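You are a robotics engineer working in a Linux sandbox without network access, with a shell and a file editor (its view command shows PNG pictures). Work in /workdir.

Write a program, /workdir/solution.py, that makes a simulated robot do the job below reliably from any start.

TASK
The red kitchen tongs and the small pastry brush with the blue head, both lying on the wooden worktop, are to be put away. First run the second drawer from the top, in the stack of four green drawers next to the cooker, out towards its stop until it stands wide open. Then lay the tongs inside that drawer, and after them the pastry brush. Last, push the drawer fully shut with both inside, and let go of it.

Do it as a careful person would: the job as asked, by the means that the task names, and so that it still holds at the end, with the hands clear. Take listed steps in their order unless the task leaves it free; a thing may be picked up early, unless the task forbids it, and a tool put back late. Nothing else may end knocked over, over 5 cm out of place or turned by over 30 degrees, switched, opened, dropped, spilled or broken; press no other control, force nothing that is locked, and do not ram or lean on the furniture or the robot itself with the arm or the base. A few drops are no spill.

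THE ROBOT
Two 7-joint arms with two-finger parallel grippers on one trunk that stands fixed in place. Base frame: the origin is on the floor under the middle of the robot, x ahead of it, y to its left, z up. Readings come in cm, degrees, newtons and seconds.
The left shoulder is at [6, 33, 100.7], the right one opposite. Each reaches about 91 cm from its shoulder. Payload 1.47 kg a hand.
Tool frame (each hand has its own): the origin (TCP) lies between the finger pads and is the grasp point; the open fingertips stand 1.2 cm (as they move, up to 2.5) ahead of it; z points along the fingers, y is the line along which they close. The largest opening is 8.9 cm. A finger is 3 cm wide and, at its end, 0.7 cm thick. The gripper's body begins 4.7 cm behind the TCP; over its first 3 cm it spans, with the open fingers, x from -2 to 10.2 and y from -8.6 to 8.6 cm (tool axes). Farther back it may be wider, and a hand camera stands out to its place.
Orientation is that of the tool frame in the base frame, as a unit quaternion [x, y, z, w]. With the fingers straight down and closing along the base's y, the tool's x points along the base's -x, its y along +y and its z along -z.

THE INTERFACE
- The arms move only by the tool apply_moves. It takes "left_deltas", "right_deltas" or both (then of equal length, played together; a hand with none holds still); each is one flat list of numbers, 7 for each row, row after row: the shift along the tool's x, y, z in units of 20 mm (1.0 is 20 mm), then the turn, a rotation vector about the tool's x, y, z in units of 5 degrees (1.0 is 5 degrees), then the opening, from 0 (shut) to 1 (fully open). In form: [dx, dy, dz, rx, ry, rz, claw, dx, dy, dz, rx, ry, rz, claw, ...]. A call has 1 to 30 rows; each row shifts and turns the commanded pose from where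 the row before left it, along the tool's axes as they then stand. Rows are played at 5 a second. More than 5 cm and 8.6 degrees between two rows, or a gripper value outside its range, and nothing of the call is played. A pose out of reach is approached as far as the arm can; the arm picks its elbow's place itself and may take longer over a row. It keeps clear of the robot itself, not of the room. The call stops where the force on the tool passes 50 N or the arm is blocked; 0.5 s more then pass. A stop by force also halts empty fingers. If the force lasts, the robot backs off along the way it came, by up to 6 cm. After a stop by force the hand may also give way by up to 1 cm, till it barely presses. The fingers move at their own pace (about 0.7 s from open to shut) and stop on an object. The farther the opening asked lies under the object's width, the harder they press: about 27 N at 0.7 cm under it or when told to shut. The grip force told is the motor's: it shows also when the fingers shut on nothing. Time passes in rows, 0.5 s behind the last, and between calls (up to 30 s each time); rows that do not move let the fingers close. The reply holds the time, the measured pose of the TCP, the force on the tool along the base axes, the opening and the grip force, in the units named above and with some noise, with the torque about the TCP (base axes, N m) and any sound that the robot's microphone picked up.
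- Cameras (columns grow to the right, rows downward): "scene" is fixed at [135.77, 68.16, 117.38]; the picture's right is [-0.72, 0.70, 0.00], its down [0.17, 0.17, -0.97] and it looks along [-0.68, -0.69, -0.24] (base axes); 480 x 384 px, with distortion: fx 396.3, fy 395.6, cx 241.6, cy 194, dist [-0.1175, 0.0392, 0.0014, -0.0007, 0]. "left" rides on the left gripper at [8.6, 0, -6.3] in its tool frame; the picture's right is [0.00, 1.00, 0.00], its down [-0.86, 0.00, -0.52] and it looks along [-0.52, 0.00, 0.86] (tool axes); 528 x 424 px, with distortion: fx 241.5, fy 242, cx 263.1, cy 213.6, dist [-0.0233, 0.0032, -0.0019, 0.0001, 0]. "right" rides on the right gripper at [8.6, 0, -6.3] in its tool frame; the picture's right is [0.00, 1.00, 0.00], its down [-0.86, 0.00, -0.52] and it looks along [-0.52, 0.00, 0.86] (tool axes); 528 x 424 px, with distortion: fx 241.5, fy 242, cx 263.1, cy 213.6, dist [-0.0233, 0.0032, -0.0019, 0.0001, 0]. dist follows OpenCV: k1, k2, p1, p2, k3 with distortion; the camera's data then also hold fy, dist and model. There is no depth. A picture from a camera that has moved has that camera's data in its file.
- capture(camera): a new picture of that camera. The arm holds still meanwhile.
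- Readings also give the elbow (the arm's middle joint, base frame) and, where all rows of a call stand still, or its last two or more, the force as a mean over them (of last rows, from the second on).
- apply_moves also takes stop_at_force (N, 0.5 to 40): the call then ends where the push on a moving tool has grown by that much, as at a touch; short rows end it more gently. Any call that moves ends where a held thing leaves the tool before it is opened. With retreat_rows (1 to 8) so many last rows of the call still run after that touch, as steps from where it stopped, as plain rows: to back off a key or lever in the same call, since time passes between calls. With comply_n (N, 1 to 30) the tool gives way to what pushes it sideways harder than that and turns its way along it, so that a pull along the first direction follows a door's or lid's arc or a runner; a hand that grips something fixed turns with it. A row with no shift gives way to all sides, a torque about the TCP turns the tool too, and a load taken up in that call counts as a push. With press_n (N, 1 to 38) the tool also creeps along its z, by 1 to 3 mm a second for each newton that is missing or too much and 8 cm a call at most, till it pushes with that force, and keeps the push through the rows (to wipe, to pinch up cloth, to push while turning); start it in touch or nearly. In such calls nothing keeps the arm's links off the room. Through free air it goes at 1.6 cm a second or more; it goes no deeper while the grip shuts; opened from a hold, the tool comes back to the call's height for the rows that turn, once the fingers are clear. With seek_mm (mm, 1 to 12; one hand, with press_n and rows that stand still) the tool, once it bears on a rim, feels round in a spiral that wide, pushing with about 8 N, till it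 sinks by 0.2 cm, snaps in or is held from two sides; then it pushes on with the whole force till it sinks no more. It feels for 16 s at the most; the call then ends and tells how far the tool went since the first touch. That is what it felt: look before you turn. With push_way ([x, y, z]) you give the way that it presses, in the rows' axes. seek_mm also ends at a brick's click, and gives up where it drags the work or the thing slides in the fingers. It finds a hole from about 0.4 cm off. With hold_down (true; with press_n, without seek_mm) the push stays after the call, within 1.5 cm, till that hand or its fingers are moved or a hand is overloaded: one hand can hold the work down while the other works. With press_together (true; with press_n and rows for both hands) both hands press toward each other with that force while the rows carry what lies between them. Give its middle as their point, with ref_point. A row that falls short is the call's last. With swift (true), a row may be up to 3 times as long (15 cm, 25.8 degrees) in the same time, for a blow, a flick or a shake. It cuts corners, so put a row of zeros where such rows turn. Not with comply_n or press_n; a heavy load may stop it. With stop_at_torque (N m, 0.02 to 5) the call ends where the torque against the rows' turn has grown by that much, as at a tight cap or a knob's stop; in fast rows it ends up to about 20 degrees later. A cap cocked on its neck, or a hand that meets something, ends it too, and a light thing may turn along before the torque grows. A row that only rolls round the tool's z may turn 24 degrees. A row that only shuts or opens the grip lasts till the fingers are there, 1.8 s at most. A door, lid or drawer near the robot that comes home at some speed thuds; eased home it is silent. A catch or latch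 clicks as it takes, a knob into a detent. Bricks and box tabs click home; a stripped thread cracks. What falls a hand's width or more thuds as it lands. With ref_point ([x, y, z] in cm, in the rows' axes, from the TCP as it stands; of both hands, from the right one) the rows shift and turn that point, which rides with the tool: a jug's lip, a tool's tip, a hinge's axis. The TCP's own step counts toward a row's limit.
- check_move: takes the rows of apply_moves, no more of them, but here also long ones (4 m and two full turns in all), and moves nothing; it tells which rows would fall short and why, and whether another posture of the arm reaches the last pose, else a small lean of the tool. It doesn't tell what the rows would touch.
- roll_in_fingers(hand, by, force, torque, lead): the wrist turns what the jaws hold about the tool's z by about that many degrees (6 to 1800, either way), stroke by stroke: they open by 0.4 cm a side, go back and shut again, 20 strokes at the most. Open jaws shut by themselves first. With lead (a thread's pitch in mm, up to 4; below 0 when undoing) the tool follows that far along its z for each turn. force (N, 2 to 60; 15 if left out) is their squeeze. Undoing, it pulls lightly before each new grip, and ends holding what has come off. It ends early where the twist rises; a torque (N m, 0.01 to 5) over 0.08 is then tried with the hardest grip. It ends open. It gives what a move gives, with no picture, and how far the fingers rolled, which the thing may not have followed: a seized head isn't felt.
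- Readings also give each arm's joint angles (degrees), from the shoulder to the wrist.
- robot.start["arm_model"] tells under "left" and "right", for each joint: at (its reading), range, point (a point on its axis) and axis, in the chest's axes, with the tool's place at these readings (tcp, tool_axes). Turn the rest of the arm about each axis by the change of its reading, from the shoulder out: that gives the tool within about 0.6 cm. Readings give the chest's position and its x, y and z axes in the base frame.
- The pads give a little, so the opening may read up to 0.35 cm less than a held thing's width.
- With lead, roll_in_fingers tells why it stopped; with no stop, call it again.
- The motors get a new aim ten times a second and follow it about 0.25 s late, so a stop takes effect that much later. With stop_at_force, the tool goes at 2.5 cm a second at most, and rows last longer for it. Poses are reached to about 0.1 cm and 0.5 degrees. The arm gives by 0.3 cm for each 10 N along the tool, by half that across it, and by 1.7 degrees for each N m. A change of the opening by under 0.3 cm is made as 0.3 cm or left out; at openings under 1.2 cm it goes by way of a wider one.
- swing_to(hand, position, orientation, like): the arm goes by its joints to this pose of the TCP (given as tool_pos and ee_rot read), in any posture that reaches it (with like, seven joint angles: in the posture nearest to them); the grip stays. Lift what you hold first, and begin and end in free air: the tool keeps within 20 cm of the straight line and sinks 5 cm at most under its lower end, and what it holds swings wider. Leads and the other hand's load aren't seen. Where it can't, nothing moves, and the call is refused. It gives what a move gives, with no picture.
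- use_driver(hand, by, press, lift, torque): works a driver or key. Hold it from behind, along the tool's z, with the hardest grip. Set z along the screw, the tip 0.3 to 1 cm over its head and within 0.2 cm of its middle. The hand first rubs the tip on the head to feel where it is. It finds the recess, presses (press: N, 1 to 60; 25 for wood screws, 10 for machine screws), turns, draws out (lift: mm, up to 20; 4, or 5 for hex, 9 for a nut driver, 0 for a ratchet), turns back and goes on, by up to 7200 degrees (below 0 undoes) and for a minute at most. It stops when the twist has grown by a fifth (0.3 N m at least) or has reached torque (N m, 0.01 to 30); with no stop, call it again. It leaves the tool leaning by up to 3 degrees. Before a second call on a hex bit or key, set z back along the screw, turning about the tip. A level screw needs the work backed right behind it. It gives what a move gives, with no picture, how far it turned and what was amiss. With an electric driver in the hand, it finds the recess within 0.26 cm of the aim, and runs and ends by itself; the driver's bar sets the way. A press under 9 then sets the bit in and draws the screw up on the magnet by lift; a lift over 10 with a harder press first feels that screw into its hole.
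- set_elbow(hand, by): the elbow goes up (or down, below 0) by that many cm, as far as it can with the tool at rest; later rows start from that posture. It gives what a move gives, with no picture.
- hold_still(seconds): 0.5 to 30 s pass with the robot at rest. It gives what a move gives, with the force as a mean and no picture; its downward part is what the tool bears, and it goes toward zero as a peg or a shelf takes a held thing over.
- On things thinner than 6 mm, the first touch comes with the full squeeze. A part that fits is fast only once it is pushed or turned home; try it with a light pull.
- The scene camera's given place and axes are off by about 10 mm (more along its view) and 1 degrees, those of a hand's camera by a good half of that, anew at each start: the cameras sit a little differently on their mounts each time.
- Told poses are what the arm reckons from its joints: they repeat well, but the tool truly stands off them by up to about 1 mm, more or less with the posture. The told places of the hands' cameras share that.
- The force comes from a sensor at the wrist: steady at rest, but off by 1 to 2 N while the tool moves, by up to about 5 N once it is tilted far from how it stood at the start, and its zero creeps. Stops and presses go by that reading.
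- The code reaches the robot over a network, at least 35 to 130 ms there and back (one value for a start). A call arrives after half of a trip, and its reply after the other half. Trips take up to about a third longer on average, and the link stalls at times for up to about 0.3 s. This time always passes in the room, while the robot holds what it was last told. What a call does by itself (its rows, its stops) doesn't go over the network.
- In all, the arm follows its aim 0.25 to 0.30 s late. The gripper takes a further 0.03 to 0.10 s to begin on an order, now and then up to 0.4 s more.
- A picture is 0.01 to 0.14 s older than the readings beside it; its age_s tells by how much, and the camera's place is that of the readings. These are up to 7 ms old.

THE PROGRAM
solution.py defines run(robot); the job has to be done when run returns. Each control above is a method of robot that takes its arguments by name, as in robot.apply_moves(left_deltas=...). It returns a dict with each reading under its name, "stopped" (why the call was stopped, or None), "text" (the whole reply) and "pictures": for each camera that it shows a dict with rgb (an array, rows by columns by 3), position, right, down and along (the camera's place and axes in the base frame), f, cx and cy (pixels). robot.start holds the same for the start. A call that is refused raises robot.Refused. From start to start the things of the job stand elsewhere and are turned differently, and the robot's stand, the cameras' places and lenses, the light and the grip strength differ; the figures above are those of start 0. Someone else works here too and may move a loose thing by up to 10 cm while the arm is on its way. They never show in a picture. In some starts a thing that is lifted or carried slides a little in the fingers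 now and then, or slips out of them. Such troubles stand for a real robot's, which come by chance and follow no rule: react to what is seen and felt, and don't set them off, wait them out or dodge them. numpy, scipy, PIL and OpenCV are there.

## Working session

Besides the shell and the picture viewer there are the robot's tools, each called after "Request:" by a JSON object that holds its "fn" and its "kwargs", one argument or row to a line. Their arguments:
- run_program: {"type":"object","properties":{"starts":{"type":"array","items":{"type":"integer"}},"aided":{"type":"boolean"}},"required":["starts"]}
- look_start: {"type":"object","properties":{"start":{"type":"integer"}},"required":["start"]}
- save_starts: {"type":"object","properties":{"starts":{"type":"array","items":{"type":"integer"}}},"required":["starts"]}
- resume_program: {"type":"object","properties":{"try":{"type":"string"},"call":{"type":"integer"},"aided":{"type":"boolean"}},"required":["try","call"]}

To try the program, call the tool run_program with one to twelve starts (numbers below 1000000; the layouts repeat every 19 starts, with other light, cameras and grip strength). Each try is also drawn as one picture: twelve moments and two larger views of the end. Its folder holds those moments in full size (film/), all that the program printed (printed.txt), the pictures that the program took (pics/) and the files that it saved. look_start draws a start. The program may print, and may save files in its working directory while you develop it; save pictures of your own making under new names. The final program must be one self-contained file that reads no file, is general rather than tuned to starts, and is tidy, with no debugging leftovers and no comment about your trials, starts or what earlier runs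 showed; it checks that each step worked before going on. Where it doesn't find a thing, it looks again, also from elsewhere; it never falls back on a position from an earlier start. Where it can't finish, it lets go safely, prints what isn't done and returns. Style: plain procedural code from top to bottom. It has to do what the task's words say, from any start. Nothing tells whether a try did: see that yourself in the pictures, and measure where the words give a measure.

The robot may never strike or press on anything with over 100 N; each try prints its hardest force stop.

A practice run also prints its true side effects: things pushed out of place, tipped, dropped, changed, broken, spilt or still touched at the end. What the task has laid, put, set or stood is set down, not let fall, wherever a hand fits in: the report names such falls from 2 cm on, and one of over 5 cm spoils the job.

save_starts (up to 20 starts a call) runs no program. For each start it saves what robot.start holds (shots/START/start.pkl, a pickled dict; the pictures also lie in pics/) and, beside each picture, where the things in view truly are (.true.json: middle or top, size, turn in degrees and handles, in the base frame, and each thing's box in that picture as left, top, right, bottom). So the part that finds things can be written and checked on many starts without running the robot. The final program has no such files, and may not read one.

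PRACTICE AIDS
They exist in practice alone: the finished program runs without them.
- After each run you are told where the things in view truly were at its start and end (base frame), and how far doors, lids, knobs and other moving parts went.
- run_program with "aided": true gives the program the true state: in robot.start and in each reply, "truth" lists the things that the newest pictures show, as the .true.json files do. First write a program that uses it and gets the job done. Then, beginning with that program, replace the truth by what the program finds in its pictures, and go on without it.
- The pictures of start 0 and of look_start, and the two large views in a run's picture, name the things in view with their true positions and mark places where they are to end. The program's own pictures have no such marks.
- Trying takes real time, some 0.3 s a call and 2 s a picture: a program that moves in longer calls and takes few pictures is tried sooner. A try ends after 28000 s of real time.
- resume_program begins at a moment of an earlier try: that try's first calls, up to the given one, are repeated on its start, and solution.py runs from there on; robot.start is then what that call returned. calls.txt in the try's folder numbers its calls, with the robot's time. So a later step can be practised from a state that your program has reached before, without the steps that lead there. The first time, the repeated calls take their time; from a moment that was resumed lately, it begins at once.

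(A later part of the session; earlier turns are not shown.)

```bash
cd /workdir && cat src/a_model.py src/b_see.py
```

```text
"""Put the tongs and the pastry brush away in the second drawer from the top.

Lengths are in cm and poses are 4 x 4 matrices in the robot's base frame.  The
kitchen's frame lies on the floor under the handles of the shut drawers: x points
out of the drawers, y runs along the worktop away from the cooker.  Only shapes
are given here; where the kitchen and the things stand is found in the pictures.
"""
from types import SimpleNamespace

import cv2
import numpy as np
from scipy.optimize import least_squares
from scipy.spatial import cKDTree
from scipy.spatial.transform import Rotation

S = SimpleNamespace()  # what the program knows at the moment; filled by run()

# ---------------------------------------------------------------- shapes

HANDS = ("left", "right")
UP = np.array([0.0, 0.0, 1.0])
FULL_OPENING = 8.88
HANDLE_OPENING = 3.1
BAR_WIDTHS = (0.6, 2.2)  # the fingers' opening on the handle lies between these
GIVE = 0.02  # by how many cm the arm yields to a newton
WORKTOP_Z = 87.0
DRAWER_FLOOR_Z = 59.2
HANDLE_HEIGHTS = (76.0, 62.4, 48.8, 36.6)
HANDLE_Z = HANDLE_HEIGHTS[1]
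DRAWER_TRAVEL = 45.5
DRAWER_INSIDE = np.array([[-53.6, -15.0], [-7.0, 15.0]])

# Boxes are given by two opposite corners.
KITCHEN_BOXES = np.array([
    [[-70, -22, 0], [-4, 260, 84]],       # base units
    [[-70, -22, 83], [0, 260, 87]],       # worktop
    [[-5, -9, 75.2], [0.7, 9, 76.8]],     # top handle
    [[-5, -9, 35], [0.7, 9, 50]],         # lower handles
    [[-5, 19, 0], [-0.5, 65, 83]],        # dishwasher
    [[-5, 24, 62], [3, 60, 68]],          # its handle
    [[-70, -85, 0], [2.5, -22.5, 87]],    # cooker
    [[0, -85, 35], [6.5, -25, 74]],       # its handle and towel
    [[-90, -200, 0], [-59, 260, 250]],    # wall
    [[-70, -80, 134.5], [-18, -17, 250]],  # hood
    [[-70, -80, 141], [-26, 260, 250]],   # wall cupboards
    [[-70, -20, 128], [-42, 260, 250]],   # rail under them
    [[-44.5, 58.5, 87], [-19.5, 68.5, 99]],  # fruit bowl
    [[-41.5, 54, 87], [-22.5, 73, 101]],
    [[-37, 51, 87], [-27, 76, 99]],
    [[-60, 52, 87], [-40, 80, 116]],      # coffee press and carton
    [[135, -200, 0], [300, 260, 250]],    # far side of the aisle
], float)
DRAWER_BOXES = np.array([
    [[-55, -16.5, 56], [-5.8, 16.5, 59.2]],   # floor
    [[-55, -16.5, 56], [-5.8, -15, 66]],      # sides
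    [[-55, 15, 56], [-5.8, 16.5, 66]],
    [[-7, -19.2, 56], [-4, 19.2, 69.4]],      # front
    [[-4, -9, 61.6], [0.7, 9, 63.2]],         # handle
], float)
PLATE_BOX = np.array([[[-13, -46.5, 66.5], [16.3, 46.5, 74]]])
TRUNK_BOXES = np.array([
    [[-13, -46.5, 66.5], [18.5, 46.5, 74]],   # plate, with room to spare
    [[-8, -8, 0], [8, 8, 67]],                # column
    [[-13, -4, 74], [-5, 4, 165]],            # mast
    [[-13, -8, 152], [8, 8, 180]],            # head
    [[-0.5, 26.5, 74], [12.5, 39.5, 94]],     # arm bases
    [[-0.5, -39.5, 74], [12.5, -26.5, 94]],
], float)
# Housing, wrist and camera as balls (x, y, z, radius) in the tool frame.
HAND_BALLS = np.array([
    [0, 2.5, -9.5, 4.4], [0, -2.5, -9.5, 4.4], [0, 0, -14, 5], [0, 0, -19, 5],
    [0, 0, -24.5, 6], [8.9, 0, -7.2, 3.4], [6, 0, -9.5, 2.5], [-4.5, 0, -10, 2.8]])


def grid(xs, ys, zs):
    """All points with these coordinates."""
    return np.stack(np.meshgrid(xs, ys, zs), -1).reshape(-1, 3).astype(float)


def both_sides(xs, ys, z):
    """Points at (x, y, z) and their mirror images at -y."""
    xs, ys, zs = np.broadcast_arrays(xs, ys, z)
    return np.vstack([np.column_stack([xs, side * ys, zs]) for side in (1, -1)])


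def tongs_arms(xs, z, outward=0.0):
    xs = np.asarray(xs, float)
    return both_sides(xs, 1.72 + 0.118 * xs + outward, z)


def brush_outline(outward):
    xs = np.arange(-9.5, 4.1, 0.9)
    return both_sides(xs, 0.83 + 0.09 * np.maximum(xs, 0) + outward, 0.7)


def handle_bow(z, outward=0.0):
    ys = np.array([0.7, 2.1, 3.5, 4.9, 6.2, 7.3, 7.7, 7.8])
    xs = np.array([0, -0.03, -0.1, -0.25, -0.5, -1.2, -2.3, -3.4])
    return both_sides(xs, ys + outward, z)


def handle_marks(heights):
    return [
        ("brass", 1.0, np.vstack([handle_bow(z + d) for z in heights for d in (-0.25, 0.25)])),
        ("brass", -0.7, np.vstack([handle_bow(z + d)[[0, 1, 2, 3, 8, 9, 10, 11]]
                                   for z in heights for d in (-2.0, 2.0)])),
        ("brass", -0.3, np.vstack([handle_bow(z, 1.6)[[5, 6, 7, 13, 14, 15]] for z in heights]))]


# A mark is (colour, weight, points): that colour speaks for or against a pose there.
KITCHEN_MARKS = [
    ("wood", 1.0, grid([-2, -12, -28], np.arange(-19, 62, 10), [87])),
    ("wood", -0.7, grid([9, 18], np.arange(-20, 62, 16), [87])),
    ("wood", -0.5, grid([-4, -14, -28], [-26, -36], [88])),
    ("green", 1.0, grid([-4], [-15, -11, 11, 15], [22, 32, 43, 56, 69, 78])),
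    ("green", -0.7, grid([-3], [23, 32, 45, -26, -35], [25, 45, 70]))]
SEAMS = grid([-4], [-18, -15, -12, 12, 15, 18], [69.45, 55.8, 42.25])
STACK_MARKS = handle_marks(HANDLE_HEIGHTS) + [
    ("seam", 0.4, np.vstack([SEAMS, grid([-4], [-19.3], np.arange(30, 76, 9))])),
    ("green", 0.3, grid([-4], [-13, 0, 13], [28, 43, 56, 69]))]

# A thing's frame lies on its support, under its balance point, with x along it.
# A grip is (x, y, heading, width, width when gripped, greatest sideways lean, greatest
# skew, cost).  Those that cost WEAK_GRIP or more only move a thing on the level it lies on.
WEAK_GRIP = 2.0
TONGS = SimpleNamespace(
    name="tongs", colour="red", height=3.0, finger_gap=0.25,
    boxes=np.array([[[-12.5, -1.5, 0], [-5, 1.5, 4.5]], [[-5, -2.4, 0], [3, 2.4, 4.5]],
                    [[3, -3.7, 0], [15.2, 3.7, 4.5]]]),
    outline=tongs_arms(np.linspace(-12.5, 15.2, 9), 0, 0.5),
    marks=[("red", 0.65, np.vstack([tongs_arms(np.arange(-9, 4.6, 1.5), z) for z in (1.0, 2.0)])),
           ("red", 0.35, np.vstack([tongs_arms([10, 11.5, 13, 14.3], 1.5), [[-11, 0, 2.8]]])),
           ("red", -0.4, np.vstack([tongs_arms([5.7, 7, 8.5, 16], 1.5), [[-14, 0, 1.5]]])),
           ("red", -0.6, np.vstack([tongs_arms(np.arange(-10, 15, 4), 1.5, 2.2),
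                                    grid([5, 8, 11, 14], [0], [1.5])]))],
    grips=np.array([
        [0, 0, 0, 4.2, 1.2, 22, 10, 0], [-2, 0, 0, 4.0, 1.2, 22, 10, 0.8],
        [2, 0, 0, 4.6, 1.2, 22, 10, 0.8], [4, 0, 0, 5.0, 1.2, 22, 10, 2],
        [-5, 0, 0, 3.4, 1.3, 22, 15, 2], [-8, 0, 0, 2.8, 1.4, 22, 25, 2.5],
        [7, 2.55, 7, 1.2, 0.5, 22, 30, 3.5], [7, -2.55, -7, 1.2, 0.5, 22, 30, 3.5],
        [12, 3.15, 7, 1.8, 0.5, 22, 50, 4], [12, -3.15, -7, 1.8, 0.5, 22, 50, 4]]))
BRUSH = SimpleNamespace(
    name="pastry brush", colour="blue", height=1.2, finger_gap=0.0,
    boxes=np.array([[[-10.3, -1.2, 0], [4.3, 1.2, 2.7]], [[4.3, -1.8, 0], [10.3, 1.8, 2.7]]]),
    outline=both_sides(np.linspace(-10.3, 10.3, 7), [0.9, 0.9, 0.9, -2.0, 1.8, 1.8, 1.8], 0),
    marks=[("blue", 0.7, grid([4.7, 6, 7.3, 8.6, 9.8], [-1.4, 0, 1.4], [0.8])),
           ("blue", -0.7, np.vstack([both_sides([5, 6.5, 8, 9.5], 2.4, 0.8),
                                     grid([3.5, 11], [-1.2, 0, 1.2], [0.8])])),
           ("edge", 0.6, brush_outline(0.0)),
           ("edge", -0.3, brush_outline(1.3)),
           ("edge", -0.15, grid(np.arange(-8, 3.1, 1.5), [0], [1.0])),
           ("spot", 0.12, np.array([[-9.35, 0, 0.9]]))],
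    grips=np.array([
        [6, 0, 0, 3.6, 3.6, 8, 40, 0], [5.2, 0, 0, 3.6, 3.6, 8, 40, 0.3],
        [8, 0, 0, 3.6, 3.6, 8, 40, 0.6], [1.5, 0, 0, 2.6, 2.3, 2, 35, 2.5],
        [-3, 0, 0, 2.0, 1.7, 2, 25, 3], [-7.5, 0, 0, 2.0, 1.7, 2, 48, 3.5]]))


# ---------------------------------------------------------------- poses

def make_pose(position, rotation):
    position, rotation = np.asarray(position, float), np.asarray(rotation, float)
    shape = np.broadcast_shapes(position.shape[:-1], rotation.shape[:-2])
    pose = np.tile(np.eye(4), shape + (1, 1))
    pose[..., :3, :3], pose[..., :3, 3] = rotation, position
    return pose


def shift(x=0.0, y=0.0, z=0.0):
    return make_pose(np.stack(np.broadcast_arrays(x, y, z), -1), np.eye(3))


def turn(axis, degrees):
    vectors = np.radians(np.asarray(degrees, float))[..., None] * np.eye(3)["xyz".index(axis)]
    return make_pose(np.zeros(3), Rotation.from_rotvec(vectors).as_matrix())


def flat_pose(x, y, z, heading):
    return shift(x, y, z) @ turn("z", heading)


def nudge(values):
    """The pose for three shifts and a rotation vector in degrees."""
    return make_pose(values[..., :3], Rotation.from_rotvec(np.radians(values[..., 3:])).as_matrix())


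def inverse(pose):
    return np.linalg.inv(pose)


def place(pose, points):
    """Points (..., n, 3) of the pose's frame in the frame that the pose is given in."""
    return np.asarray(points) @ np.swapaxes(pose[..., :3, :3], -1, -2) + pose[..., None, :3, 3]


def heading_of(pose):
    return np.degrees(np.arctan2(pose[..., 1, 0], pose[..., 0, 0]))


def difference(a, b):
    """The shift and the turn (a rotation vector) from pose a to pose b, in base axes."""
    spin = Rotation.from_matrix(b[..., :3, :3] @ np.swapaxes(a[..., :3, :3], -1, -2))
    return b[..., :3, 3] - a[..., :3, 3], spin.as_rotvec()


def apart(a, b):
    """How many cm and degrees lie between two poses."""
    way, spin = difference(a, b)
    return np.linalg.norm(way, axis=-1), np.degrees(np.linalg.norm(spin, axis=-1))


def between(a, b, part):
    way, spin = difference(a, b)
    return make_pose(a[..., :3, 3] + part * way,
                     Rotation.from_rotvec(part * spin).as_matrix() @ a[..., :3, :3])


# ---------------------------------------------------------------- seeing

def ramp(values, low, high):
    return np.clip((values - low) / (high - low), 0, 1).astype(np.float32)


def colour_maps(rgb):
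    """For each colour that matters, how well every pixel shows it (0 to 1)."""
    logs = np.log(cv2.GaussianBlur(rgb.astype(np.float32), (0, 0), 0.7) + 4)
    warm, yellow, light = logs[..., 0] - logs[..., 1], logs[..., 1] - logs[..., 2], logs[..., 1]
    around = np.log(cv2.medianBlur(rgb, 31).astype(np.float32) + 4)
    glow = warm + yellow - (around[..., 0] - around[..., 2])
    shine = light - around[..., 1]
    slope = np.hypot(cv2.Sobel(light, cv2.CV_32F, 1, 0), cv2.Sobel(light, cv2.CV_32F, 0, 1)) / 8
    hollow = cv2.morphologyEx(np.ascontiguousarray(light), cv2.MORPH_BLACKHAT, np.ones((13, 13)))
    return {
        "wood": ramp(yellow, 0.16, 0.23) * ramp(warm, 0.08, 0.14) * ramp(light, 4.2, 4.5),
        "green": ramp(yellow - warm, 0.05, 0.1) * ramp(warm, 0.2, 0.13) * ramp(light, 5.2, 5.0),
        "red": ramp(warm - 0.6 * yellow, 0.3, 0.7),
        "blue": ramp(yellow, -0.04, -0.22) * ramp(light, 3.2, 3.6),
        "brass": np.maximum(ramp(glow, 0.08, 0.35), ramp(shine, 0.35, 0.7)),
        "edge": slope / (slope + 0.025),
        "seam": ramp(cv2.GaussianBlur(hollow, (0, 0), 0.8), 0.04, 0.25),
        "spot": ramp(cv2.GaussianBlur(hollow, (0, 0), 1.0), 0.1, 0.5)}


def make_view(camera, picture):
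    axes = np.column_stack([picture["right"], picture["down"], picture["along"]])
    return SimpleNamespace(
        camera=camera, maps=colour_maps(picture["rgb"]),
        told=make_pose(picture["position"], Rotation.from_matrix(axes).as_matrix()),
        lens=np.array([[picture["f"], 0, picture["cx"]],
                       [0, picture.get("fy", picture["f"]), picture["cy"]], [0, 0, 1]]),
        dist=np.array(picture.get("dist", np.zeros(5)), float))


def camera_pose(view):
    return view.told @ nudge(S.mount[view.camera])


def pixel_rays(view, pixels):
    """Unit rays through these pixels, in the camera's axes."""
    flat = cv2.undistortPoints(np.reshape(pixels, (-1, 1, 2)).astype(float), view.lens, view.dist)
    rays = np.column_stack([flat.reshape(-1, 2), np.ones(len(flat))])
    return rays / np.linalg.norm(rays, axis=1, keepdims=True)


def project(view, points):
    """Pixel columns and rows of points in the camera's frame; far outside if not in view."""
    depth = np.maximum(points[..., 2], 1e-3)
    x, y = np.clip(points[..., 0] / depth, -2, 2), np.clip(points[..., 1] / depth, -2, 2)
    k1, k2, p1, p2, k3 = view.dist
    r = x * x + y * y
    scale = 1 + r * (k1 + r * (k2 + r * k3))
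    column = view.lens[0, 0] * (x * scale + 2 * p1 * x * y + p2 * (r + 2 * x * x)) + view.lens[0, 2]
    row = view.lens[1, 1] * (y * scale + p1 * (r + 2 * y * y) + 2 * p2 * x * y) + view.lens[1, 2]
    return np.where(points[..., 2] > 2, column, -99).astype(np.float32), row.astype(np.float32)


def ray_misses(values, pairs):
    """By how many pixels the rays of matched features pass each other, given a mount error."""
    error, misses = nudge(values), []
    for first, second, rays_a, rays_b in pairs:
        a, b = first.told @ error, second.told @ error
        base = (a[:3, 3] - b[:3, 3]) / np.linalg.norm(a[:3, 3] - b[:3, 3])
        ray_b = rays_b @ b[:3, :3].T
        normal_a, normal_b = np.cross(base, rays_a @ a[:3, :3].T), np.cross(base, ray_b)
        size = np.sqrt((normal_a ** 2).sum(1) + (normal_b ** 2).sum(1)) + 1e-6
        misses.append(first.lens[0, 0] * (normal_a * ray_b).sum(1) / size)
    return np.concatenate(misses)


def mount_misfit(values, pairs, scale):
    """Ray misses with little weight on false matches, and the size of the error itself."""
    misses = ray_misses(values, pairs)
    damped = np.sign(misses) * 0.4 * np.sqrt(np.log1p((misses / scale) ** 2))
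    return np.concatenate([damped, values])


def calibrate(view, rgb):
    """Refine how a hand's camera sits on its mount from features shared with earlier views."""
    hand = view.camera
    sift = cv2.SIFT_create(1200, contrastThreshold=0.012, enable_precise_upscale=True)
    features, view.codes = sift.detectAndCompute(cv2.cvtColor(rgb, cv2.COLOR_RGB2GRAY), None)
    if len(features) < 20:
        return
    view.rays = pixel_rays(view, [feature.pt for feature in features])
    for other in S.views[hand]:
        if apart(view.told, other.told)[0] < 5:
            continue
        matches = [(m.queryIdx, m.trainIdx)
                   for m, rival in cv2.BFMatcher().knnMatch(view.codes, other.codes, k=2)
                   if m.distance < 0.75 * rival.distance]
        ours, theirs = np.array(matches, int).reshape(-1, 2).T
        rays_a, rays_b = view.rays[ours], other.rays[theirs]
        usable = np.linalg.norm(rays_a - rays_b, axis=1) > 0.02  # not on the gripper itself
        usable &= abs(ray_misses(S.mount[hand], [(view, other, rays_a, rays_b)])) < 12
        if usable.sum() >= 12:
            chosen = S.rng.permutation(np.flatnonzero(usable))[:60]
            S.pairs[hand].append((view, other, rays_a[chosen], rays_b[chosen]))
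    S.views[hand].append(view)
    if not S.pairs[hand]:
        return
    for scale in (3.0, 1.0, 0.4):
        fit = least_squares(mount_misfit, S.mount[hand], args=(S.pairs[hand], scale))
        S.mount[hand] = fit.x
    S.doubt[hand] = 0.5 * np.sqrt(np.diag(np.linalg.inv(fit.jac.T @ fit.jac))).max()


def agreement(views, marks, poses):
    """How well the marks, laid at each of the poses, agree with the views."""
    total = np.zeros(len(poses))
    for view in views:
        seen_from_camera = inverse(camera_pose(view)) @ poses
        for colour, weight, points in marks:
            columns, rows = project(view, place(seen_from_camera, points))
            total += weight * cv2.remap(view.maps[colour], columns, rows, cv2.INTER_LINEAR).mean(1)
    return total / len(views)


def sliding(cm, degrees, rounds=9):
    """Ever smaller spreads of nudges that keep a pose on its level."""
    return np.outer(0.72 ** np.arange(rounds), [cm, cm, 0, 0, 0, degrees])


def refine(views, marks, poses, spreads):
    """Nudge each pose so that it agrees better; give the best one and its score."""
    count, tries = len(poses), 60
    for spread in spreads:
        nudges = nudge(spread * S.rng.normal(size=(count * tries, 6))).reshape(count, tries, 4, 4)
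        nudges[:, 0] = np.eye(4)
        options = poses[:, None] @ nudges
        scores = agreement(views, marks, options.reshape(-1, 4, 4)).reshape(count, tries)
        poses = options[np.arange(count), scores.argmax(1)]
    best = scores.max(1).argmax()
    return poses[best], scores[best].max()


def search(views, marks, guesses, spreads):
    """Refine the best guess of every heading; give the best outcome and its score."""
    scores = agreement(views, marks, guesses)
    sectors = heading_of(guesses) // 24
    leaders = [np.where(sectors == sector, scores, -9).argmax() for sector in np.unique(sectors)]
    return refine(views, marks, guesses[leaders], spreads)


def spot_kitchen(views):
    """The kitchen's rough pose, from the worktop's wood and the drawers' green."""
    out, along, heading = grid(np.arange(25, 110, 7), np.arange(-98, 99, 7), np.arange(0, 360, 6)).T
    return search(views, KITCHEN_MARKS, inverse(flat_pose(out, along, 0, heading)), sliding(4, 4))


def spot_stack(views, near):
    """The kitchen's exact pose, from the four handles."""
    x, y, heading = grid(np.arange(-12, 12, 0.7), np.arange(-15, 16, 1.5), np.arange(-15, 16, 3)).T
    guesses = near @ flat_pose(x, y, 0, heading)
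    leaders = np.argsort(-agreement(views, STACK_MARKS, guesses))[:6]
    return refine(views, STACK_MARKS, guesses[leaders], sliding(0.7, 2, rounds=12))


def spot_drawer(views):
    """How far the second drawer's handle stands out, and the score of that."""
    outs = np.arange(-1.5, DRAWER_TRAVEL + 2, 0.1)
    scores = agreement(views, handle_marks([HANDLE_Z]), S.kitchen @ shift(outs))
    return outs[scores.argmax()], scores.max()


def in_drawer(points, margin):
    """Whether points of the base frame lie over the drawer's floor, that far from its walls."""
    local = place(inverse(S.kitchen @ shift(S.opened)), points)[..., :2]
    return ((local > DRAWER_INSIDE[0] + margin) & (local < DRAWER_INSIDE[1] - margin)).all(-1)


def on_worktop(points, margin):
    x, y, _ = np.moveaxis(place(inverse(S.kitchen), points), -1, 0)
    return (x > -60 + margin) & (x < -margin) & (y > -32 + margin) & (y < 62 - margin)


def spot_thing(views, thing):
    """The pose of a thing on the worktop or on the drawer's floor, and its score."""
    best = None, 0.0
    model = thing.marks[0][2]
    for level, supports in ((WORKTOP_Z, on_worktop), (DRAWER_FLOOR_Z, in_drawer)):
        spots = [np.zeros((0, 3))]
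        for view in views:
            rows, columns = np.nonzero(view.maps[thing.colour] > 0.5)
            if len(rows):
                camera = camera_pose(view)
                rays = pixel_rays(view, np.column_stack([columns, rows])) @ camera[:3, :3].T
                reach = (level + thing.height / 2 - camera[2, 3]) / np.minimum(rays[:, 2], -1e-6)
                points = (camera[:3, 3] + reach[:, None] * rays)[reach > 0]
                spots.append(points[supports(points, -3)])
        spots = np.vstack(spots)
        if len(spots) < 5:
            continue
        count = 12000
        x, y, _ = S.rng.choice(spots, count).T
        model_x, model_y, _ = S.rng.choice(model, count).T
        headings = S.rng.uniform(-180, 180, count)
        guesses = flat_pose(x, y, level, headings) @ shift(-model_x, -model_y)
        pose, score = search(views, thing.marks, guesses, sliding(0.8, 5))
        if score > best[1]:
            best = pose, score
    return best



def spot_tilted(views, thing):
    """The pose of a thing that lies anyhow in the drawer, less its roll, and its score."""
    colour, _, model = thing.marks[0]
    spots = S.kitchen @ shift(*S.rng.uniform([-10, -25, DRAWER_FLOOR_Z], [40, 25, 72], (200000, 3)).T)
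    spots = spots[np.argsort(-agreement(views, [(colour, 1, np.zeros((1, 3)))], spots))[:100]]
    count = 40000
    heading, pitch, roll = S.rng.uniform([-180, -35, -100], [180, 35, 100], (count, 3)).T
    guesses = (S.rng.choice(spots, count) @ turn("z", heading) @ turn("y", pitch) @ turn("x", roll)
               @ shift(*-S.rng.choice(model, count).T))
    spreads = np.outer(0.88 ** np.arange(24), [1.2, 0.6, 0.6, 15, 4, 4])
    pose, score = search(views, thing.marks, guesses, spreads)
    roll, middle = np.degrees(np.arctan2(pose[2, 1], pose[2, 2])), shift(z=thing.height / 2)
    return pose @ middle @ turn("x", -roll) @ inverse(middle), score
```

```bash
cd /workdir && cat src/c_plan.py src/d_choose.py
```

```text
# ---------------------------------------------------------------- planning

# The joint angles that plans keep within, well inside the arm's own ranges.
JOINTS_LOW = np.radians([-158, -95, -150, 36, -155, -60, -155])
JOINTS_HIGH = np.radians([158, 98, 150, 160, 155, 135, 155])
ARM_RADII = np.array([7.5, 7.5, 6, 8, 9.5, 7, 7, 10])
DOWN = turn("y", 180)
HANDLE = SimpleNamespace(name="handle")


def other(hand):
    return HANDS[hand == "left"]


def other_thing(thing):
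    return BRUSH if thing is TONGS else TONGS


def make_arm(start, hand):
    """The arm's joint axes, and a stock of postures from which to look for others."""
    model = start["arm_model"][hand]
    chest = make_pose(start["chest position"], np.transpose(start["chest axes"]))
    axes = np.array(model["axis"]) @ chest[:3, :3].T
    tool_axes = Rotation.from_matrix(np.transpose(model["tool_axes"])).as_matrix()
    arm = SimpleNamespace(
        zero=np.radians(model["at"]), points=place(chest, model["point"]),
        axes=axes / np.linalg.norm(axes, axis=1, keepdims=True),
        tool=chest @ make_pose(model["tcp"], tool_axes))
    stock = S.rng.uniform(np.radians([-130, -60, -90, 40, -130, -20, 0]),
                          np.radians([130, 95, 90, 155, 130, 130, 0]), (60000, 7))
    poses = forward(arm, stock)[0]
    useful = (poses[:, 2, 2] < -0.2) & (poses[:, 0, 3] > 0)
    arm.stock, arm.stock_poses = stock[useful], poses[useful]
    arm.index = cKDTree(wrist_and_tip(arm.stock_poses))
    return arm


def wrist_and_tip(poses):
    return place(poses, [[0, 0, -24.7], [0, 0, 0]]).reshape(poses.shape[:-2] + (6,))


def forward(arm, joints):
    """Tool poses, and the points and axes of the joints, for rows of joint angles."""
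    rotation, offset = np.tile(np.eye(3), (len(joints), 1, 1)), np.zeros((len(joints), 3))
    points, axes = [], []
    for point, axis, angles in zip(arm.points, arm.axes, (joints - arm.zero).T):
        points.append(rotation @ point + offset)
        axes.append(rotation @ axis)
        rotation = rotation @ Rotation.from_rotvec(angles[:, None] * axis).as_matrix()
        offset = points[-1] - rotation @ point
    return make_pose(offset, rotation) @ arm.tool, np.stack(points, 1), np.stack(axes, 1)


def solve(arm, joints, goals, steps):
    """Bring the tool to the goals by the least joint motion; also tell where that worked."""
    for _ in range(steps):
        poses, points, axes = forward(arm, joints)
        way, spin = difference(poses, goals)
        effect = np.concatenate([np.cross(axes, poses[:, None, :3, 3] - points) / 100, axes], 2)
        wanted = np.concatenate([way / 100, spin], 1)[:, :, None]
        square = np.swapaxes(effect, 1, 2) @ effect + 2e-5 * np.eye(6)
        change = (effect @ np.linalg.solve(square, wanted))[:, :, 0]
        joints = joints + change / np.maximum(1, abs(change).max(1, keepdims=True) / 0.4)
    cm, degrees = apart(forward(arm, joints)[0], goals)
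    allowed = ((joints > JOINTS_LOW) & (joints < JOINTS_HIGH)).all(1)
    return joints, allowed & (cm < 0.15) & (degrees < 0.5)


def first_guesses(arm, goals, count):
    """For each goal that many stock postures near it, with the last joint turned to suit."""
    nearest = arm.index.query(wrist_and_tip(goals), count)[1]
    roll = heading_of(inverse(arm.stock_poses[nearest]) @ goals[:, None])
    joints = arm.stock[nearest]
    joints[..., 6] = np.radians(roll) * np.sign(arm.axes[6] @ arm.tool[:3, 2])
    return joints.reshape(-1, 7)


def within_reach(arm, poses):
    x, y, z = np.moveaxis(place(inverse(poses), arm.points[:1])[..., 0, :], -1, 0)
    return np.hypot(z + 24.7, np.hypot(x, y) - 7.6) < 64.4


def fingertips(opening):
    """The outer corners of the fingertips in the tool frame."""
    opening = np.asarray(opening, float)[..., None]
    ahead = np.sqrt(5.5 ** 2 - (opening / 2 - 0.894) ** 2) - 3.0
    across = (opening / 2 + 0.7) * [1, 1, -1, -1]
    return np.stack(np.broadcast_arrays([1.5, -1.5, 1.5, -1.5], across, ahead), -1)


def hand_balls(poses, opening):
    """Centres and radii of balls that cover the gripper but for its fingertips."""
    sides = np.array([1, -1, 1, -1])
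    across = sides * (np.asarray(opening, float)[..., None] / 2 + [1.7, 1.7, 2, 2])
    knuckles = np.stack(np.broadcast_arrays(0, across, [-4, -4, -6.7, -6.7]), -1)
    centres = np.concatenate([place(poses, HAND_BALLS[:, :3]), place(poses, knuckles)], -2)
    return centres, np.append(HAND_BALLS[:, 3], [1.7, 1.7, 2.2, 2.2])


def arm_balls(points, axes):
    """Centres of balls with ARM_RADII that cover the arm from the wrist to the shoulder."""
    shoulder, upper, elbow, wrist = np.moveaxis(points[:, 1:5], 1, 0)
    back = axes[:, 4] * np.sign(((elbow - wrist) * axes[:, 4]).sum(1))[:, None]
    return np.stack([wrist + cm * back for cm in (0, 7, 15, 24)]
                    + [elbow, (shoulder + 3 * upper) / 4, (shoulder + upper) / 2, shoulder], 1)


def all_balls(hand, joints):
    poses, points, axes = forward(S.arms[hand], joints[None])
    centres, radii = hand_balls(poses[0], FULL_OPENING)
    return np.vstack([centres, arm_balls(points, axes)[0]]), np.append(radii, ARM_RADII)


def box_distance(points, frame, boxes):
    """Distance from each point to the nearest of the boxes, which are given in that frame."""
    x, y, z = np.moveaxis(place(inverse(frame), points), -1, 0).astype(np.float32)
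    nearest = np.inf
    for low, high in boxes.astype(np.float32):
        nearest = np.minimum(nearest, sum((values - np.clip(values, a, b)) ** 2
                                          for values, a, b in zip((x, y, z), low, high)))
    return np.sqrt(nearest)


def ball_gaps(centres, radii, other_centres, other_radii):
    gaps = np.linalg.norm(centres[..., :, None, :] - other_centres[..., None, :, :], axis=-1)
    return (gaps - other_radii - np.reshape(radii, (-1, 1))).min((-1, -2))


def room(hand, centres, radii, opened, handled):
    """The least gap from these balls to all but the thing handled; the other arm is at rest."""
    furniture = [(S.kitchen, KITCHEN_BOXES), (S.kitchen @ shift(opened),
                 DRAWER_BOXES[:-1] if handled is HANDLE else DRAWER_BOXES)]
    things = [(thing.pose, thing.boxes) for thing in (TONGS, BRUSH)
              if thing.pose is not None and handled is not thing and handled is not HANDLE]
    gaps = [box_distance(centres, *solid) - S.vague for solid in furniture]
    gaps += [box_distance(centres, *solid) for solid in things + [(np.eye(4), TRUNK_BOXES)]]
    return np.minimum((np.min(gaps, 0) - radii).min(-1),
                      ball_gaps(centres, radii, *S.parked[other(hand)]) - 1)


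def hand_room(hand, poses, opening, opened, handled=None, load=None):
    """The room round the gripper's body, and that round its fingertips and its load.

    Fingertips and load may bear on a support, so they count as a little higher than they are.
    """
    tips = place(poses, fingertips(opening))
    if load is not None:
        tips = np.concatenate([tips, place(poses, load)], -2)
    return (room(hand, *hand_balls(poses, opening), opened, handled),
            room(hand, tips + 1.5 * UP, 0.0, opened, handled))


def arm_room(hand, joints, opened):
    """The tool poses, and the room round the arm and between the gripper and the upper arm."""
    poses, points, axes = forward(S.arms[hand], joints)
    centres = arm_balls(points, axes)
    folded = ball_gaps(*hand_balls(poses, FULL_OPENING), centres[:, -3:], ARM_RADII[-3:])
    return poses, np.minimum(room(hand, centres[:, :-2], ARM_RADII[:-2], opened, HANDLE), folded)


def strain(joints):
    """A cost that grows towards the ends of the joints' ranges and with a twisted arm."""
    spare = np.minimum(joints - JOINTS_LOW, JOINTS_HIGH - joints)
    return (np.clip(1 - spare / 0.4, 0, 1) ** 2).sum(-1) + 0.3 * joints[..., 2] ** 2


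def want_of_room(gap):
    return 0.4 * np.clip(4 - gap, 0, 4)


def follow_routes(hand, routes, opening, opened=None, handled=None, load=None, starts=None):
    """Work out how the arm would follow routes of tool poses, from the starts or any posture.

    Gives the numbers of the routes that it can follow (one for each way to do so), the
    joint angles along them, and costs for strain and for want of room.
    """
    arm, count, length = S.arms[hand], len(routes), routes.shape[1]
    opened = np.broadcast_to(S.opened if opened is None else opened, length)
    opening = np.broadcast_to(opening, count)
    which = np.flatnonzero(within_reach(arm, routes).all(1))
    tightest = np.full(count, np.inf)
    for step in reversed(range(length)):
        body, tips = hand_room(hand, routes[which, step], opening[which], opened[step], handled,
                               None if load is None else load[which])
        tightest[which] = np.minimum(tightest[which], body)
        which = which[(body > 0.8) & (tips > 0.6)]
    if starts is not None:
        track = starts[which, None]
    elif len(which):
        track = first_guesses(arm, routes[which, 0], 8)[:, None]
        which = np.repeat(which, 8)
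    tightest, worst = tightest[which], np.zeros(len(which))
    for step in range(length):
        if not len(which):
            return which, np.zeros((0, length, 7)), np.zeros(0)
        joints, good = solve(arm, track[:, -1], routes[which, step], 4 if step else 8)
        gap = arm_room(hand, joints, opened[step])[1]
        good &= (gap > 1.0) & ((abs(joints - track[:, -1]).max(1) < 0.5) | (step == 0))
        track = np.concatenate([track, joints[:, None]], 1)[good]
        tightest, worst = np.minimum(tightest, gap)[good], np.maximum(worst, strain(joints))[good]
        which = which[good]
    return which, track[:, 1:], worst + want_of_room(tightest)


def travel_cost(hand, goals):
    """Grows with the way, and where the upright upper arm leaves the shoulder's turn open."""
    way = np.linalg.norm((goals - joints_of(hand)) * [2, 2, 1.5, 1.5, 1, 1, 0.7], axis=-1)
    return 0.15 * way + 1.0 * (abs(goals[..., 1]) < 0.12)


def best_route(hands, routes, costs, opening, opened=None, handled=None):
    """The cheapest way for one of the hands to follow one of the routes, or None."""
    ways = []
    for hand in hands:
        order = np.argsort(costs[hand])
        order = order[within_reach(S.arms[hand], routes[order]).all(1)]
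        for first in range(0, len(order), 120):
            batch = order[first:first + 120]
            which, track, extra = follow_routes(hand, routes[batch], opening, opened, handled)
            if len(which):
                total = costs[hand][batch[which]] + extra + travel_cost(hand, track[:, 0])
                best = total.argmin()
                ways.append(SimpleNamespace(hand=hand, route=routes[batch[which[best]]],
                                            track=track[best], cost=total[best]))
                break
    return min(ways, key=lambda way: way.cost, default=None)


def make_routes(corners, steps):
    """Routes of poses (route, step, 4, 4) through the corners, with so many steps a leg."""
    corners = np.broadcast_arrays(*corners)
    poses = [corners[0]]
    for a, b, count in zip(corners, corners[1:], steps):
        poses += [between(a, b, part / count) for part in range(1, count + 1)]
    return np.stack(poses, 1)


def free_path(hand, start, goal, opening):
    """Postures between which the arm can swing straight from start to goal, or None."""
    def clearance(joints):
        poses, gap = arm_room(hand, joints.reshape(-1, 7), S.opened)
        gaps = np.min([gap, *hand_room(hand, poses, opening, S.opened)], 0)
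        return gaps.reshape(joints.shape[:-1])

    at_start, at_goal = clearance(np.array([start, goal])) - 0.5
    parts = np.linspace(0, 3, 43)
    blend = np.maximum(0, 1 - abs(parts[:, None] - np.arange(4)))
    for spread in (0, 0.15, 0.25, 0.35, 0.5, 0.5, 0.7, 0.7, 0.9, 0.9, 0.5, 0.7):
        count = 120 if spread else 1
        corners = np.tile(np.linspace(start, goal, 4), (count, 1, 1))
        detour = S.rng.normal(size=(count, 1, 7)) + 0.6 * S.rng.normal(size=(count, 2, 7))
        if spread:
            corners[:, 1:3] = np.clip(corners[:, 1:3] + spread * detour, JOINTS_LOW, JOINTS_HIGH)
        paths = blend @ corners
        from_start, to_goal = (abs(paths - end)[..., :6].max(-1) for end in (start, goal))
        needed = np.minimum(4, np.minimum(at_start + 6 * from_start, at_goal + 6 * to_goal))
        clear = (clearance(paths) >= needed).all(1)
        if clear.any():
            lengths = np.linalg.norm(np.diff(corners, axis=1), axis=2).sum(1)
            return corners[np.where(clear, lengths, np.inf).argmin()] if spread else [start, goal]
    return None


def spread_round(limit, count):
    """Random values within the limit either way, many of them small."""
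    return S.rng.uniform(-limit, limit, count) * S.rng.choice([0.2, 0.6, 1, 1], count)


def plan_rest(hand):
    """A posture with the hand high up at its own side."""
    count = 300
    x, y, z = S.rng.uniform([22, 38, 104], [36, 52, 114], (count, 3)).T
    side = 1 if hand == "left" else -1
    poses = flat_pose(x, side * y, z, S.rng.uniform(-180, 180, count)) @ DOWN
    return best_route([hand], poses[:, None], {hand: np.hypot(x - 30, y - 46) / 15}, FULL_OPENING)


def plan_look(hands, point, side, nearest):
    """A way to see the point from about that side (kitchen axes), unlike earlier looks."""
    count = 3000
    heading, spin = S.rng.uniform(-180, 180, (2, count))
    lean, distance = S.rng.uniform([0, nearest], [60, nearest + 30], (count, 2)).T
    ray = np.array([-0.63, 0, 0.777])  # passes well clear of the fingers
    poses = (shift(*point) @ turn("z", heading) @ turn("y", lean) @ turn("z", spin) @ DOWN
             @ shift(*(-np.array([8.6, 0, -6.3]) - distance[:, None] * ray).T))
    facing = -(poses[:, :3, :3] @ ray) @ (S.kitchen[:3, :3] @ side) / np.linalg.norm(side)
    cost = (np.degrees(np.arccos(np.clip(facing, -1, 1))) / 25) ** 2 + (distance - nearest) / 10
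    costs = {}
    for hand in hands:
        alike = [np.clip(1 - apart(poses, earlier)[1] / 55, 0, 1) for earlier in S.looks[hand][-4:]]
        costs[hand] = cost + 3 * np.max(alike, 0, initial=0) + 1.0 * (hand != S.busy)
    return best_route(hands, poses[:, None], costs, FULL_OPENING)


def free_travel():
    """How far the drawer can come out: to its stop, or until it nears the robot's own plate."""
    outs = np.linspace(0, DRAWER_TRAVEL, 200)
    fronts = place(S.kitchen @ shift(outs), grid([-4], np.linspace(-19.2, 19.2, 40), [68]))
    free = box_distance(fronts, np.eye(4), PLATE_BOX).min(1) > 0
    return outs[np.logical_and.accumulate(free)].max(initial=0)


def plan_slide(start, end):
    """A way to take the handle, move it from one opening to another, and leave it."""
    count = 4000
    tilt, yaw, along = S.rng.uniform([35, -42, -2.5], [58, 42, 2.5], (count, 3)).T
    rolling = S.rng.uniform(0, 22, count) * (S.rng.random(count) < 0.3)
    flip = S.rng.choice([0, 180], count)
    facing = turn("y", -90) @ turn("z", 90) @ turn("y", yaw) @ turn("z", flip)
    first, last = (S.kitchen @ shift(out + 0.2, along, HANDLE_Z)
                   @ turn("y", -tilt - rolling * out / DRAWER_TRAVEL) @ facing @ shift(z=-0.8)
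                   for out in (start, end))
    routes = make_routes([first @ shift(z=-5), first, last, last @ shift(z=-5)], [1, 10, 1])
    opened = np.concatenate([[start], np.linspace(start, end, 11), [end]])
    cost = ((tilt - 46) / 12) ** 2 + (yaw / 32) ** 2 + abs(along) / 4 + rolling / 6
    return best_route(HANDS, routes, dict.fromkeys(HANDS, cost), HANDLE_OPENING, opened, HANDLE)


def select(table, rows):
    return SimpleNamespace(**{name: column[rows] for name, column in vars(table).items()})


def random_grips(thing, count, weak):
    """Grips on the thing: tool poses in its frame before and after the fingers line it up."""
    choices = thing.grips[weak | (thing.grips[:, -1] < WEAK_GRIP)]
    x, y, heading, width, shut, top_roll, top_skew, cost = S.rng.choice(choices, count).T
    pitch, roll = spread_round(62 if weak else 52, count), top_roll * spread_round(1, count)
    skew = (top_skew if weak else 10) * spread_round(1, count)
    slanted = (width + 3 * np.sin(np.radians(abs(skew)))) / np.cos(np.radians(skew))
    opening = np.minimum(FULL_OPENING, slanted + 3 + 0.01 * abs(pitch))
    lean = turn("x", roll) @ turn("y", pitch) @ DOWN @ turn("z", S.rng.choice([0, 180], count))
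    lean = shift(*(-2 * lean[:, :3, 2] * [1, 1, 0]).T) @ lean
    depths = -place(lean, fingertips(np.linspace(opening, shut, 5)))[..., 2].min(-1)
    height = depths.max(0) + thing.finger_gap
    grips = SimpleNamespace(
        before=flat_pose(x, y, height, heading + skew) @ lean,
        after=flat_pose(x, y, height, heading) @ lean,
        opening=opening, spare=height - depths[0],
        widths=np.column_stack([0.5 * shut, shut + slanted - width + 1]),
        cost=cost + (pitch / 32) ** 2 + 2.5 * (roll / top_roll) ** 2 + 0.3 * (skew / 8) ** 2)
    return select(grips, opening > slanted + 2)


def on_top(pose):
    return pose[2, 3] > WORKTOP_Z - 1


def hover_over(grasp):
    return shift(z=4) @ grasp @ shift(z=-7)


def gap_to_other(thing, places):
    rival = other_thing(thing)
    if rival.pose is None:
        return np.full(len(places), np.inf)
    return box_distance(place(places, thing.outline), rival.pose, rival.boxes).min(1)


def floor_places(thing, most):
    """Up to so many places on the open part of the drawer's floor, and their gaps to the walls."""
    out, along, heading = S.rng.uniform([3, -12, -180], [S.opened - 9, 12, 180], (60000, 3)).T
    local = flat_pose(out, along, DRAWER_FLOOR_Z, heading)
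    x, y, _ = np.moveaxis(place(local, thing.outline), -1, 0)
    front, side = DRAWER_INSIDE[1]
    gaps = np.min([x - 0.7, S.opened + front - x, side - abs(y)], 0).min(1)
    kept = np.flatnonzero(gaps > 1.6)[:most]
    return S.kitchen @ local[kept], gaps[kept]


def drawer_places(thing, raised=0.0):
    """Places in the drawer, and costs that favour room round them and room left for the brush."""
    places, gaps = floor_places(thing, 800 if thing is TONGS else 8000)
    places = shift(z=raised) @ places
    gaps = np.minimum(gaps, gap_to_other(thing, places) + 0.7 + raised)
    places, costs = places[gaps > 1.6], 0.25 * np.clip(4.5 - gaps[gaps > 1.6], 0, 3) ** 2
    if thing is TONGS and len(places):
        outlines = place(floor_places(BRUSH, 600)[0], BRUSH.outline)
        free = np.mean([box_distance(outlines, pose, TONGS.boxes).min(1) > 2 for pose in places], 1)
        costs += np.log((free.max() + 0.002) / (free + 0.002))
    return places, costs


def awkwardness(poses):
    """How hard it is to grip a thing at these poses from straight above."""
    ways = [poses[..., :2, 3] - S.arms[hand].points[0, :2] for hand in HANDS]
    beyond = np.min([abs(np.linalg.norm(way, axis=-1) - 55) for way in ways], 0) - 8
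    return np.maximum(beyond, 0) / 2


def worktop_places(thing):
    """Handier places on the worktop, and their costs."""
    out, along, heading = S.rng.uniform([-35, -15, -180], [-5, 52, 180], (6000, 3)).T
    local = flat_pose(out, along, WORKTOP_Z, heading)
    x, y, _ = np.moveaxis(place(local, thing.outline), -1, 0)
    places = S.kitchen @ local
    cm, degrees = apart(thing.pose, places)
    good = (x.max(1) < 1) & (y.min(1) > -20) & (gap_to_other(thing, places) > 5)
    good &= awkwardness(places) < awkwardness(thing.pose) - 1.5
    return places[good], (awkwardness(places) + cm / 25 + degrees / 90)[good]


def carry_corners(thing, lifted, targets):
    """Poses that a lifted thing passes on its way to each of the targets, and the ways' costs.

    It leaves the worktop over the drawer's middle, and best side-on: a thing that
    falls with one end still over the worktop would tumble.
    """
    over = targets.copy()
    over[:, 2, 3] = lifted[:, 2, 3]
    gates, costs = [between(lifted, over, part) for part in (0.4, 0.6)], 0.0
    if on_top(lifted[0]) and not on_top(targets[0]):
        headings = np.where(S.rng.random(len(over)) < 0.3, heading_of(inverse(S.kitchen) @ gates[1]),
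                            S.rng.choice([-90, 90], len(over)))
        centred = shift(-thing.outline[:, 0].mean())
        gates = [S.kitchen @ flat_pose(out, 0, over[0, 2, 3], headings) @ centred for out in (-5, 6)]
        costs = 2 * abs(np.cos(np.radians(headings)))
    corners = np.array([lifted, *gates, over, shift(z=3) @ targets, targets])
    return corners, costs + sum(apart(a, b)[1] for a, b in zip(corners, corners[1:4])) / 150


def plan_onward(hand, thing, picks, targets, target_costs):
    """The cheapest way to go on from one of the picks to one of the targets, or None."""
    pick, target = S.rng.integers([len(picks.cost), len(targets)], size=(10000, 2)).T
    lifted = picks.lifted[pick] @ inverse(picks.after[pick])
    corners, costs = carry_corners(thing, lifted, targets[target])
    corners = corners @ picks.after[pick]
    body, tips = hand_room(hand, corners[-1], picks.opening[pick], S.opened, thing)
    usable = within_reach(S.arms[hand], corners).all(0) & (body > 0.8) & (tips > 0.6)
    if on_top(targets[0]):  # it has to stay up there even if the fingers don't line it up
        usable &= on_worktop((corners[-1] @ inverse(picks.before[pick]))[:, :3, 3], 4)
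    costs += picks.cost[pick] + target_costs[target]
    order = np.argsort(costs + want_of_room(body))
    order = order[usable[order]]
    chosen = np.concatenate([order[:150], order[150::len(order) // 150 + 1]])
    if not len(chosen):
        return None
    pick, target = pick[chosen], target[chosen]
    routes = make_routes(corners[:, chosen], [9, 2, 6, 6, 1])
    done, _, extra = follow_routes(
        hand, routes, picks.opening[pick], handled=thing, starts=picks.track[pick, -1],
        load=place(inverse(picks.after[pick]), thing.outline))
    if not len(done):
        return None
    costs = costs[chosen[done]] + extra
    best = done[costs.argmin()]
    job = select(picks, pick[best])
    job.hand, job.cost, job.route = hand, costs.min(), routes[best]
    job.source, job.target = thing.pose, targets[target[best]]
    return job


def plan_carry(thing, targets, target_costs, weak):
    """The cheapest way to pick the thing up and lay it at one of the targets, or None."""
    if not len(targets):
        return None
    grips = random_grips(thing, 40000 if weak else 8000, weak)
    grasps = thing.pose @ grips.before
    grips.lifted = shift(z=3.5 if on_top(thing.pose) else 12) @ grasps
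    routes = make_routes([hover_over(grasps), shift(z=4) @ grasps, grasps, grips.lifted], [2, 1, 1])
    jobs = []
    for hand in HANDS:
        order = np.argsort(grips.cost)
        order = order[within_reach(S.arms[hand], routes[order]).all(1)]
        found = []
        for batch in np.array_split(order, np.cumsum([120, 120, 240, 480, 960]))[:-1]:
            which, track, extra = follow_routes(
                hand, routes[batch], grips.opening[batch], handled=thing)
            if len(which):
                picks = select(grips, batch[which])
                picks.track, picks.cost = track, picks.cost + extra + travel_cost(hand, track[:, 0])
                job = plan_onward(hand, thing, picks, targets, target_costs)
                found += [job] if job else []
            if found and (len(found) == 3 or found[-1].cost < 4.5):
                break
        jobs += found
    return min(jobs, key=lambda job: job.cost, default=None)


def plan_job(thing):
    """Carry the thing into the drawer if that goes well, else first to a handier place.

    Only where the drawer's floor has no room left does it go on top of the other thing.
    """
    direct = plan_carry(thing, *drawer_places(thing), weak=False)
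    if direct and direct.cost < 8:
        return direct
    handier = worktop_places(thing) if on_top(thing.pose) else drawer_places(thing)
    nearer = plan_carry(thing, *handier, weak=True)
    return nearer or direct or plan_carry(thing, *drawer_places(thing, raised=3.8), weak=False)
```

```bash
cd /workdir && cat src/e_move.py; cat build.sh; ls dev; cat dev/exp3.py; cat dev/off.py; cat dev/ed.py
```

```text
# ---------------------------------------------------------------- moving

class Failure(Exception):
    """A step that could not be done."""


def tool_of(hand):
    rotation = Rotation.from_quat(S.now[hand + "_ee_rot"]).as_matrix()
    return make_pose(S.now[hand + "_tool_pos"], rotation)


def joints_of(hand):
    return np.radians(S.now[hand + "_joint angles"])


def force_on(hand):
    return np.array(S.now[hand + "_contact_force"], float)


def width_of(hand):
    return S.now[hand + "_grip_width"]


def play(hand, rows, **options):
    """Play rows of one hand; False if they were stopped."""
    claw = S.opening[hand] / FULL_OPENING
    for first in range(0, len(rows), 30):
        deltas = [float(value) for row in rows[first:first + 30] for value in (*row, claw)]
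        S.now = S.robot.apply_moves(**{hand + "_deltas": deltas}, **options)
        trace(hand, "play")  # DEV
        if S.now["stopped"]:
            return False
    return True


def move(hand, goals, guard=12.0, step=2.5):
    """Go straight through the poses, but stop at a push of guard newtons; False if stopped."""
    rows, pose = [], S.aim[hand]
    for goal in goals:
        cm, degrees = apart(pose, goal)
        count = int(max(cm / step, degrees / 4)) + 1
        for following in [between(pose, goal, part / count) for part in range(1, count + 1)]:
            row = inverse(pose) @ following
            spin = Rotation.from_matrix(row[:3, :3]).as_rotvec(degrees=True)
            rows.append([*row[:3, 3] / 2, *spin / 5])
            pose = following
    finished = play(hand, rows, stop_at_force=guard)
    S.aim[hand] = pose if finished else tool_of(hand)
    return finished


def set_opening(hand, opening):
    if opening != S.opening[hand]:
        S.opening[hand] = opening
        play(hand, [np.zeros(6)])


def swing(hand, joints):
    """Go by the joints to a posture close by; False if stopped."""
    pose = forward(S.arms[hand], joints[None])[0][0]
    try:
        S.now = S.robot.swing_to(
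            hand=hand, position=pose[:3, 3].tolist(), like=np.degrees(joints).tolist(),
            orientation=Rotation.from_matrix(pose[:3, :3]).as_quat().tolist())
    except S.robot.Refused:
        print("   refused")  # DEV
        return move(hand, [pose])
    trace(hand, "swing", joints)  # DEV
    S.aim[hand] = tool_of(hand) if S.now["stopped"] else pose
    return not S.now["stopped"]


def stands_like(hand, joints):
    """Whether every part of the arm is near its place in that posture."""
    offsets = all_balls(hand, joints_of(hand))[0] - all_balls(hand, joints)[0]
    print("      off posture by", np.linalg.norm(offsets, axis=1).max().round(1))  # DEV
    return np.linalg.norm(offsets, axis=1).max() < 6


def travel(hand, goal):
    """Bring an empty hand through free air to a posture, with the other arm out of the way."""
    if S.busy == other(hand):
        rest(other(hand))
    S.busy = hand
    for _ in range(4):
        corners = free_path(hand, joints_of(hand), goal, width_of(hand))
        if corners is None:
            move(hand, [S.aim[hand] @ shift(z=-4)])
            continue
        stops = [a + (b - a) * part for a, b in zip(corners, corners[1:])
                 for part in np.linspace(0, 1, int(abs(b - a)[:6].max() / 0.7) + 2)[1:]]
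        if all(swing(hand, joints) for joints in stops) and stands_like(hand, goal):
            return
    raise Failure(f"the {hand} arm found no free way")


def rest(hand):
    if hand not in S.rests:
        way = plan_rest(hand)
        S.rests[hand] = way.track[0] if way else joints_of(hand)
    travel(hand, S.rests[hand])
    set_opening(hand, FULL_OPENING)
    S.parked[hand], S.busy = all_balls(hand, joints_of(hand)), None


def take_view(camera, picture=None):
    picture = picture or S.robot.capture(camera=camera)["pictures"][camera]
    view = make_view(camera, picture)
    if camera in HANDS and S.doubt[camera] > 0.09 and len(S.views[camera]) < 10:
        calibrate(view, picture["rgb"])
    return view


def look_at(point, side, nearest, hands=HANDS):
    """A view of the point from a hand's camera."""
    way = plan_look(hands, point, side, nearest) or plan_look(HANDS, point, side, nearest + 25)
    if way is None:
        raise Failure("no camera can be brought to look there")
    travel(way.hand, way.track[0])
    set_opening(way.hand, FULL_OPENING)
    S.looks[way.hand].append(way.route[0])
    return take_view(way.hand)
#!/bin/bash
# build.sh [final]
cd /workdir
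if [ "$1" = final ]; then cat src/[a-z]_*.py | grep -v '# DEV$' > solution.py; else cat src/[a-z]_*.py dev/devlog.py > solution.py; fi
python -c "import ast;ast.parse(open('solution.py').read())" && wc -l solution.py
base.py
cam.py
col.py
devlog.py
ed.py
ends.py
ex1.py
ex2.py
ex3.py
exp1.py
exp2.py
exp3.py
health.py
kin.py
lost.py
off.py
t1.py
t10.py
t11.py
t12.py
t13.py
t14.py
t15.py
t2.py
t3.py
t4.py
t5.py
t6.py
t7.py
t8.py
t9.py

real_carry = carry
dropped = set()
def carry(job, thing):
    if thing.name in dropped or on_top(job.target): return real_carry(job, thing)
    dropped.add(thing.name)
    hand, route, taken_at = job.hand, job.route, S.aim[job.hand]
    rng = np.random.default_rng(int(abs(taken_at[:3, 3]).sum() * 1e4))
    want = rng.uniform(0.3, 7)
    fine = [between(a, b, p) for a, b in zip(route, route[1:]) for p in np.arange(0, 1, 0.1)]
    xs = np.array([(inverse(S.kitchen) @ p @ inverse(job.after))[0, 3] for p in fine])
    n = int(np.argmax(xs > want))
    move(hand, [shift(z=route[0, 2, 3] - taken_at[2, 3]) @ taken_at], 15)
    if holds(hand, job.widths): move(hand, [*route[1:n // 10 + 1], fine[n]])
    last = S.aim[hand] @ inverse(job.after)
    set_opening(hand, FULL_OPENING)
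    level = WORKTOP_Z if on_worktop(last[None, :3, 3], 0)[0] else DRAWER_FLOOR_Z
    thing.pose = flat_pose(*last[:2, 3], level, heading_of(last))
    back_off(hand)
    S.robot.capture(camera="scene"); S.robot.capture(camera=hand); t = S.true[thing.name]
    builtins.print("TEST drop", thing.name, fmt(inverse(S.kitchen) @ last), "->", place(inverse(S.kitchen), [t["centre"]])[0], "tilt", t.get("tilt"))
    return True
import sys,time,glob,os,json; sys.path.insert(0,'/workdir/dev'); sys.path.insert(0,'/workdir')
for f in sorted(glob.glob('/workdir/src/[a-z]_*.py')): exec(compile(open(f).read(),f,'exec'))
from truth import load
from cam import loadpic
np.set_printoptions(precision=2,suppress=True,linewidth=170)
def reset():
    S.rng=np.random.default_rng(0); S.mount={c:np.zeros(6) for c in('left','right','scene')}
    S.views={h:[] for h in HANDS}; S.pairs={h:[] for h in HANDS}; S.doubt={h:.5 for h in HANDS}; S.opened=0.
def true_pose(t):
    if t['name']=='tongs':
        return flat_pose(*t['handles'][0][:2],87.,t['yaw'])@shift(1.75)
    return flat_pose(*t['centre'][:2],87.,t['yaw'])
def err(a,b):
    if a is None: return 'none'
    d=inverse(b)@a; return '%5.1f %5.1f %6.1f'%(d[0,3],d[1,3],heading_of(d))
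def draw(view,rgb,marks,pose,sc=1):
    im=cv2.resize(rgb[:,:,::-1],None,fx=sc,fy=sc,interpolation=cv2.INTER_CUBIC)
    for c,w,P in marks:
        u,v=project(view,place(inverse(camera_pose(view))@pose,P))
        for a,b in zip(u,v): cv2.circle(im,(int((a+.5)*sc),int((b+.5)*sc)),1,(0,255,0) if w>0 else (255,0,255),-1)
    return im
def sub(f,a,b):
    f='/workdir/src/'+f; s=open(f).read(); assert s.count(a)==1,(f,a,s.count(a)); open(f,'w').write(s.replace(a,b))
```

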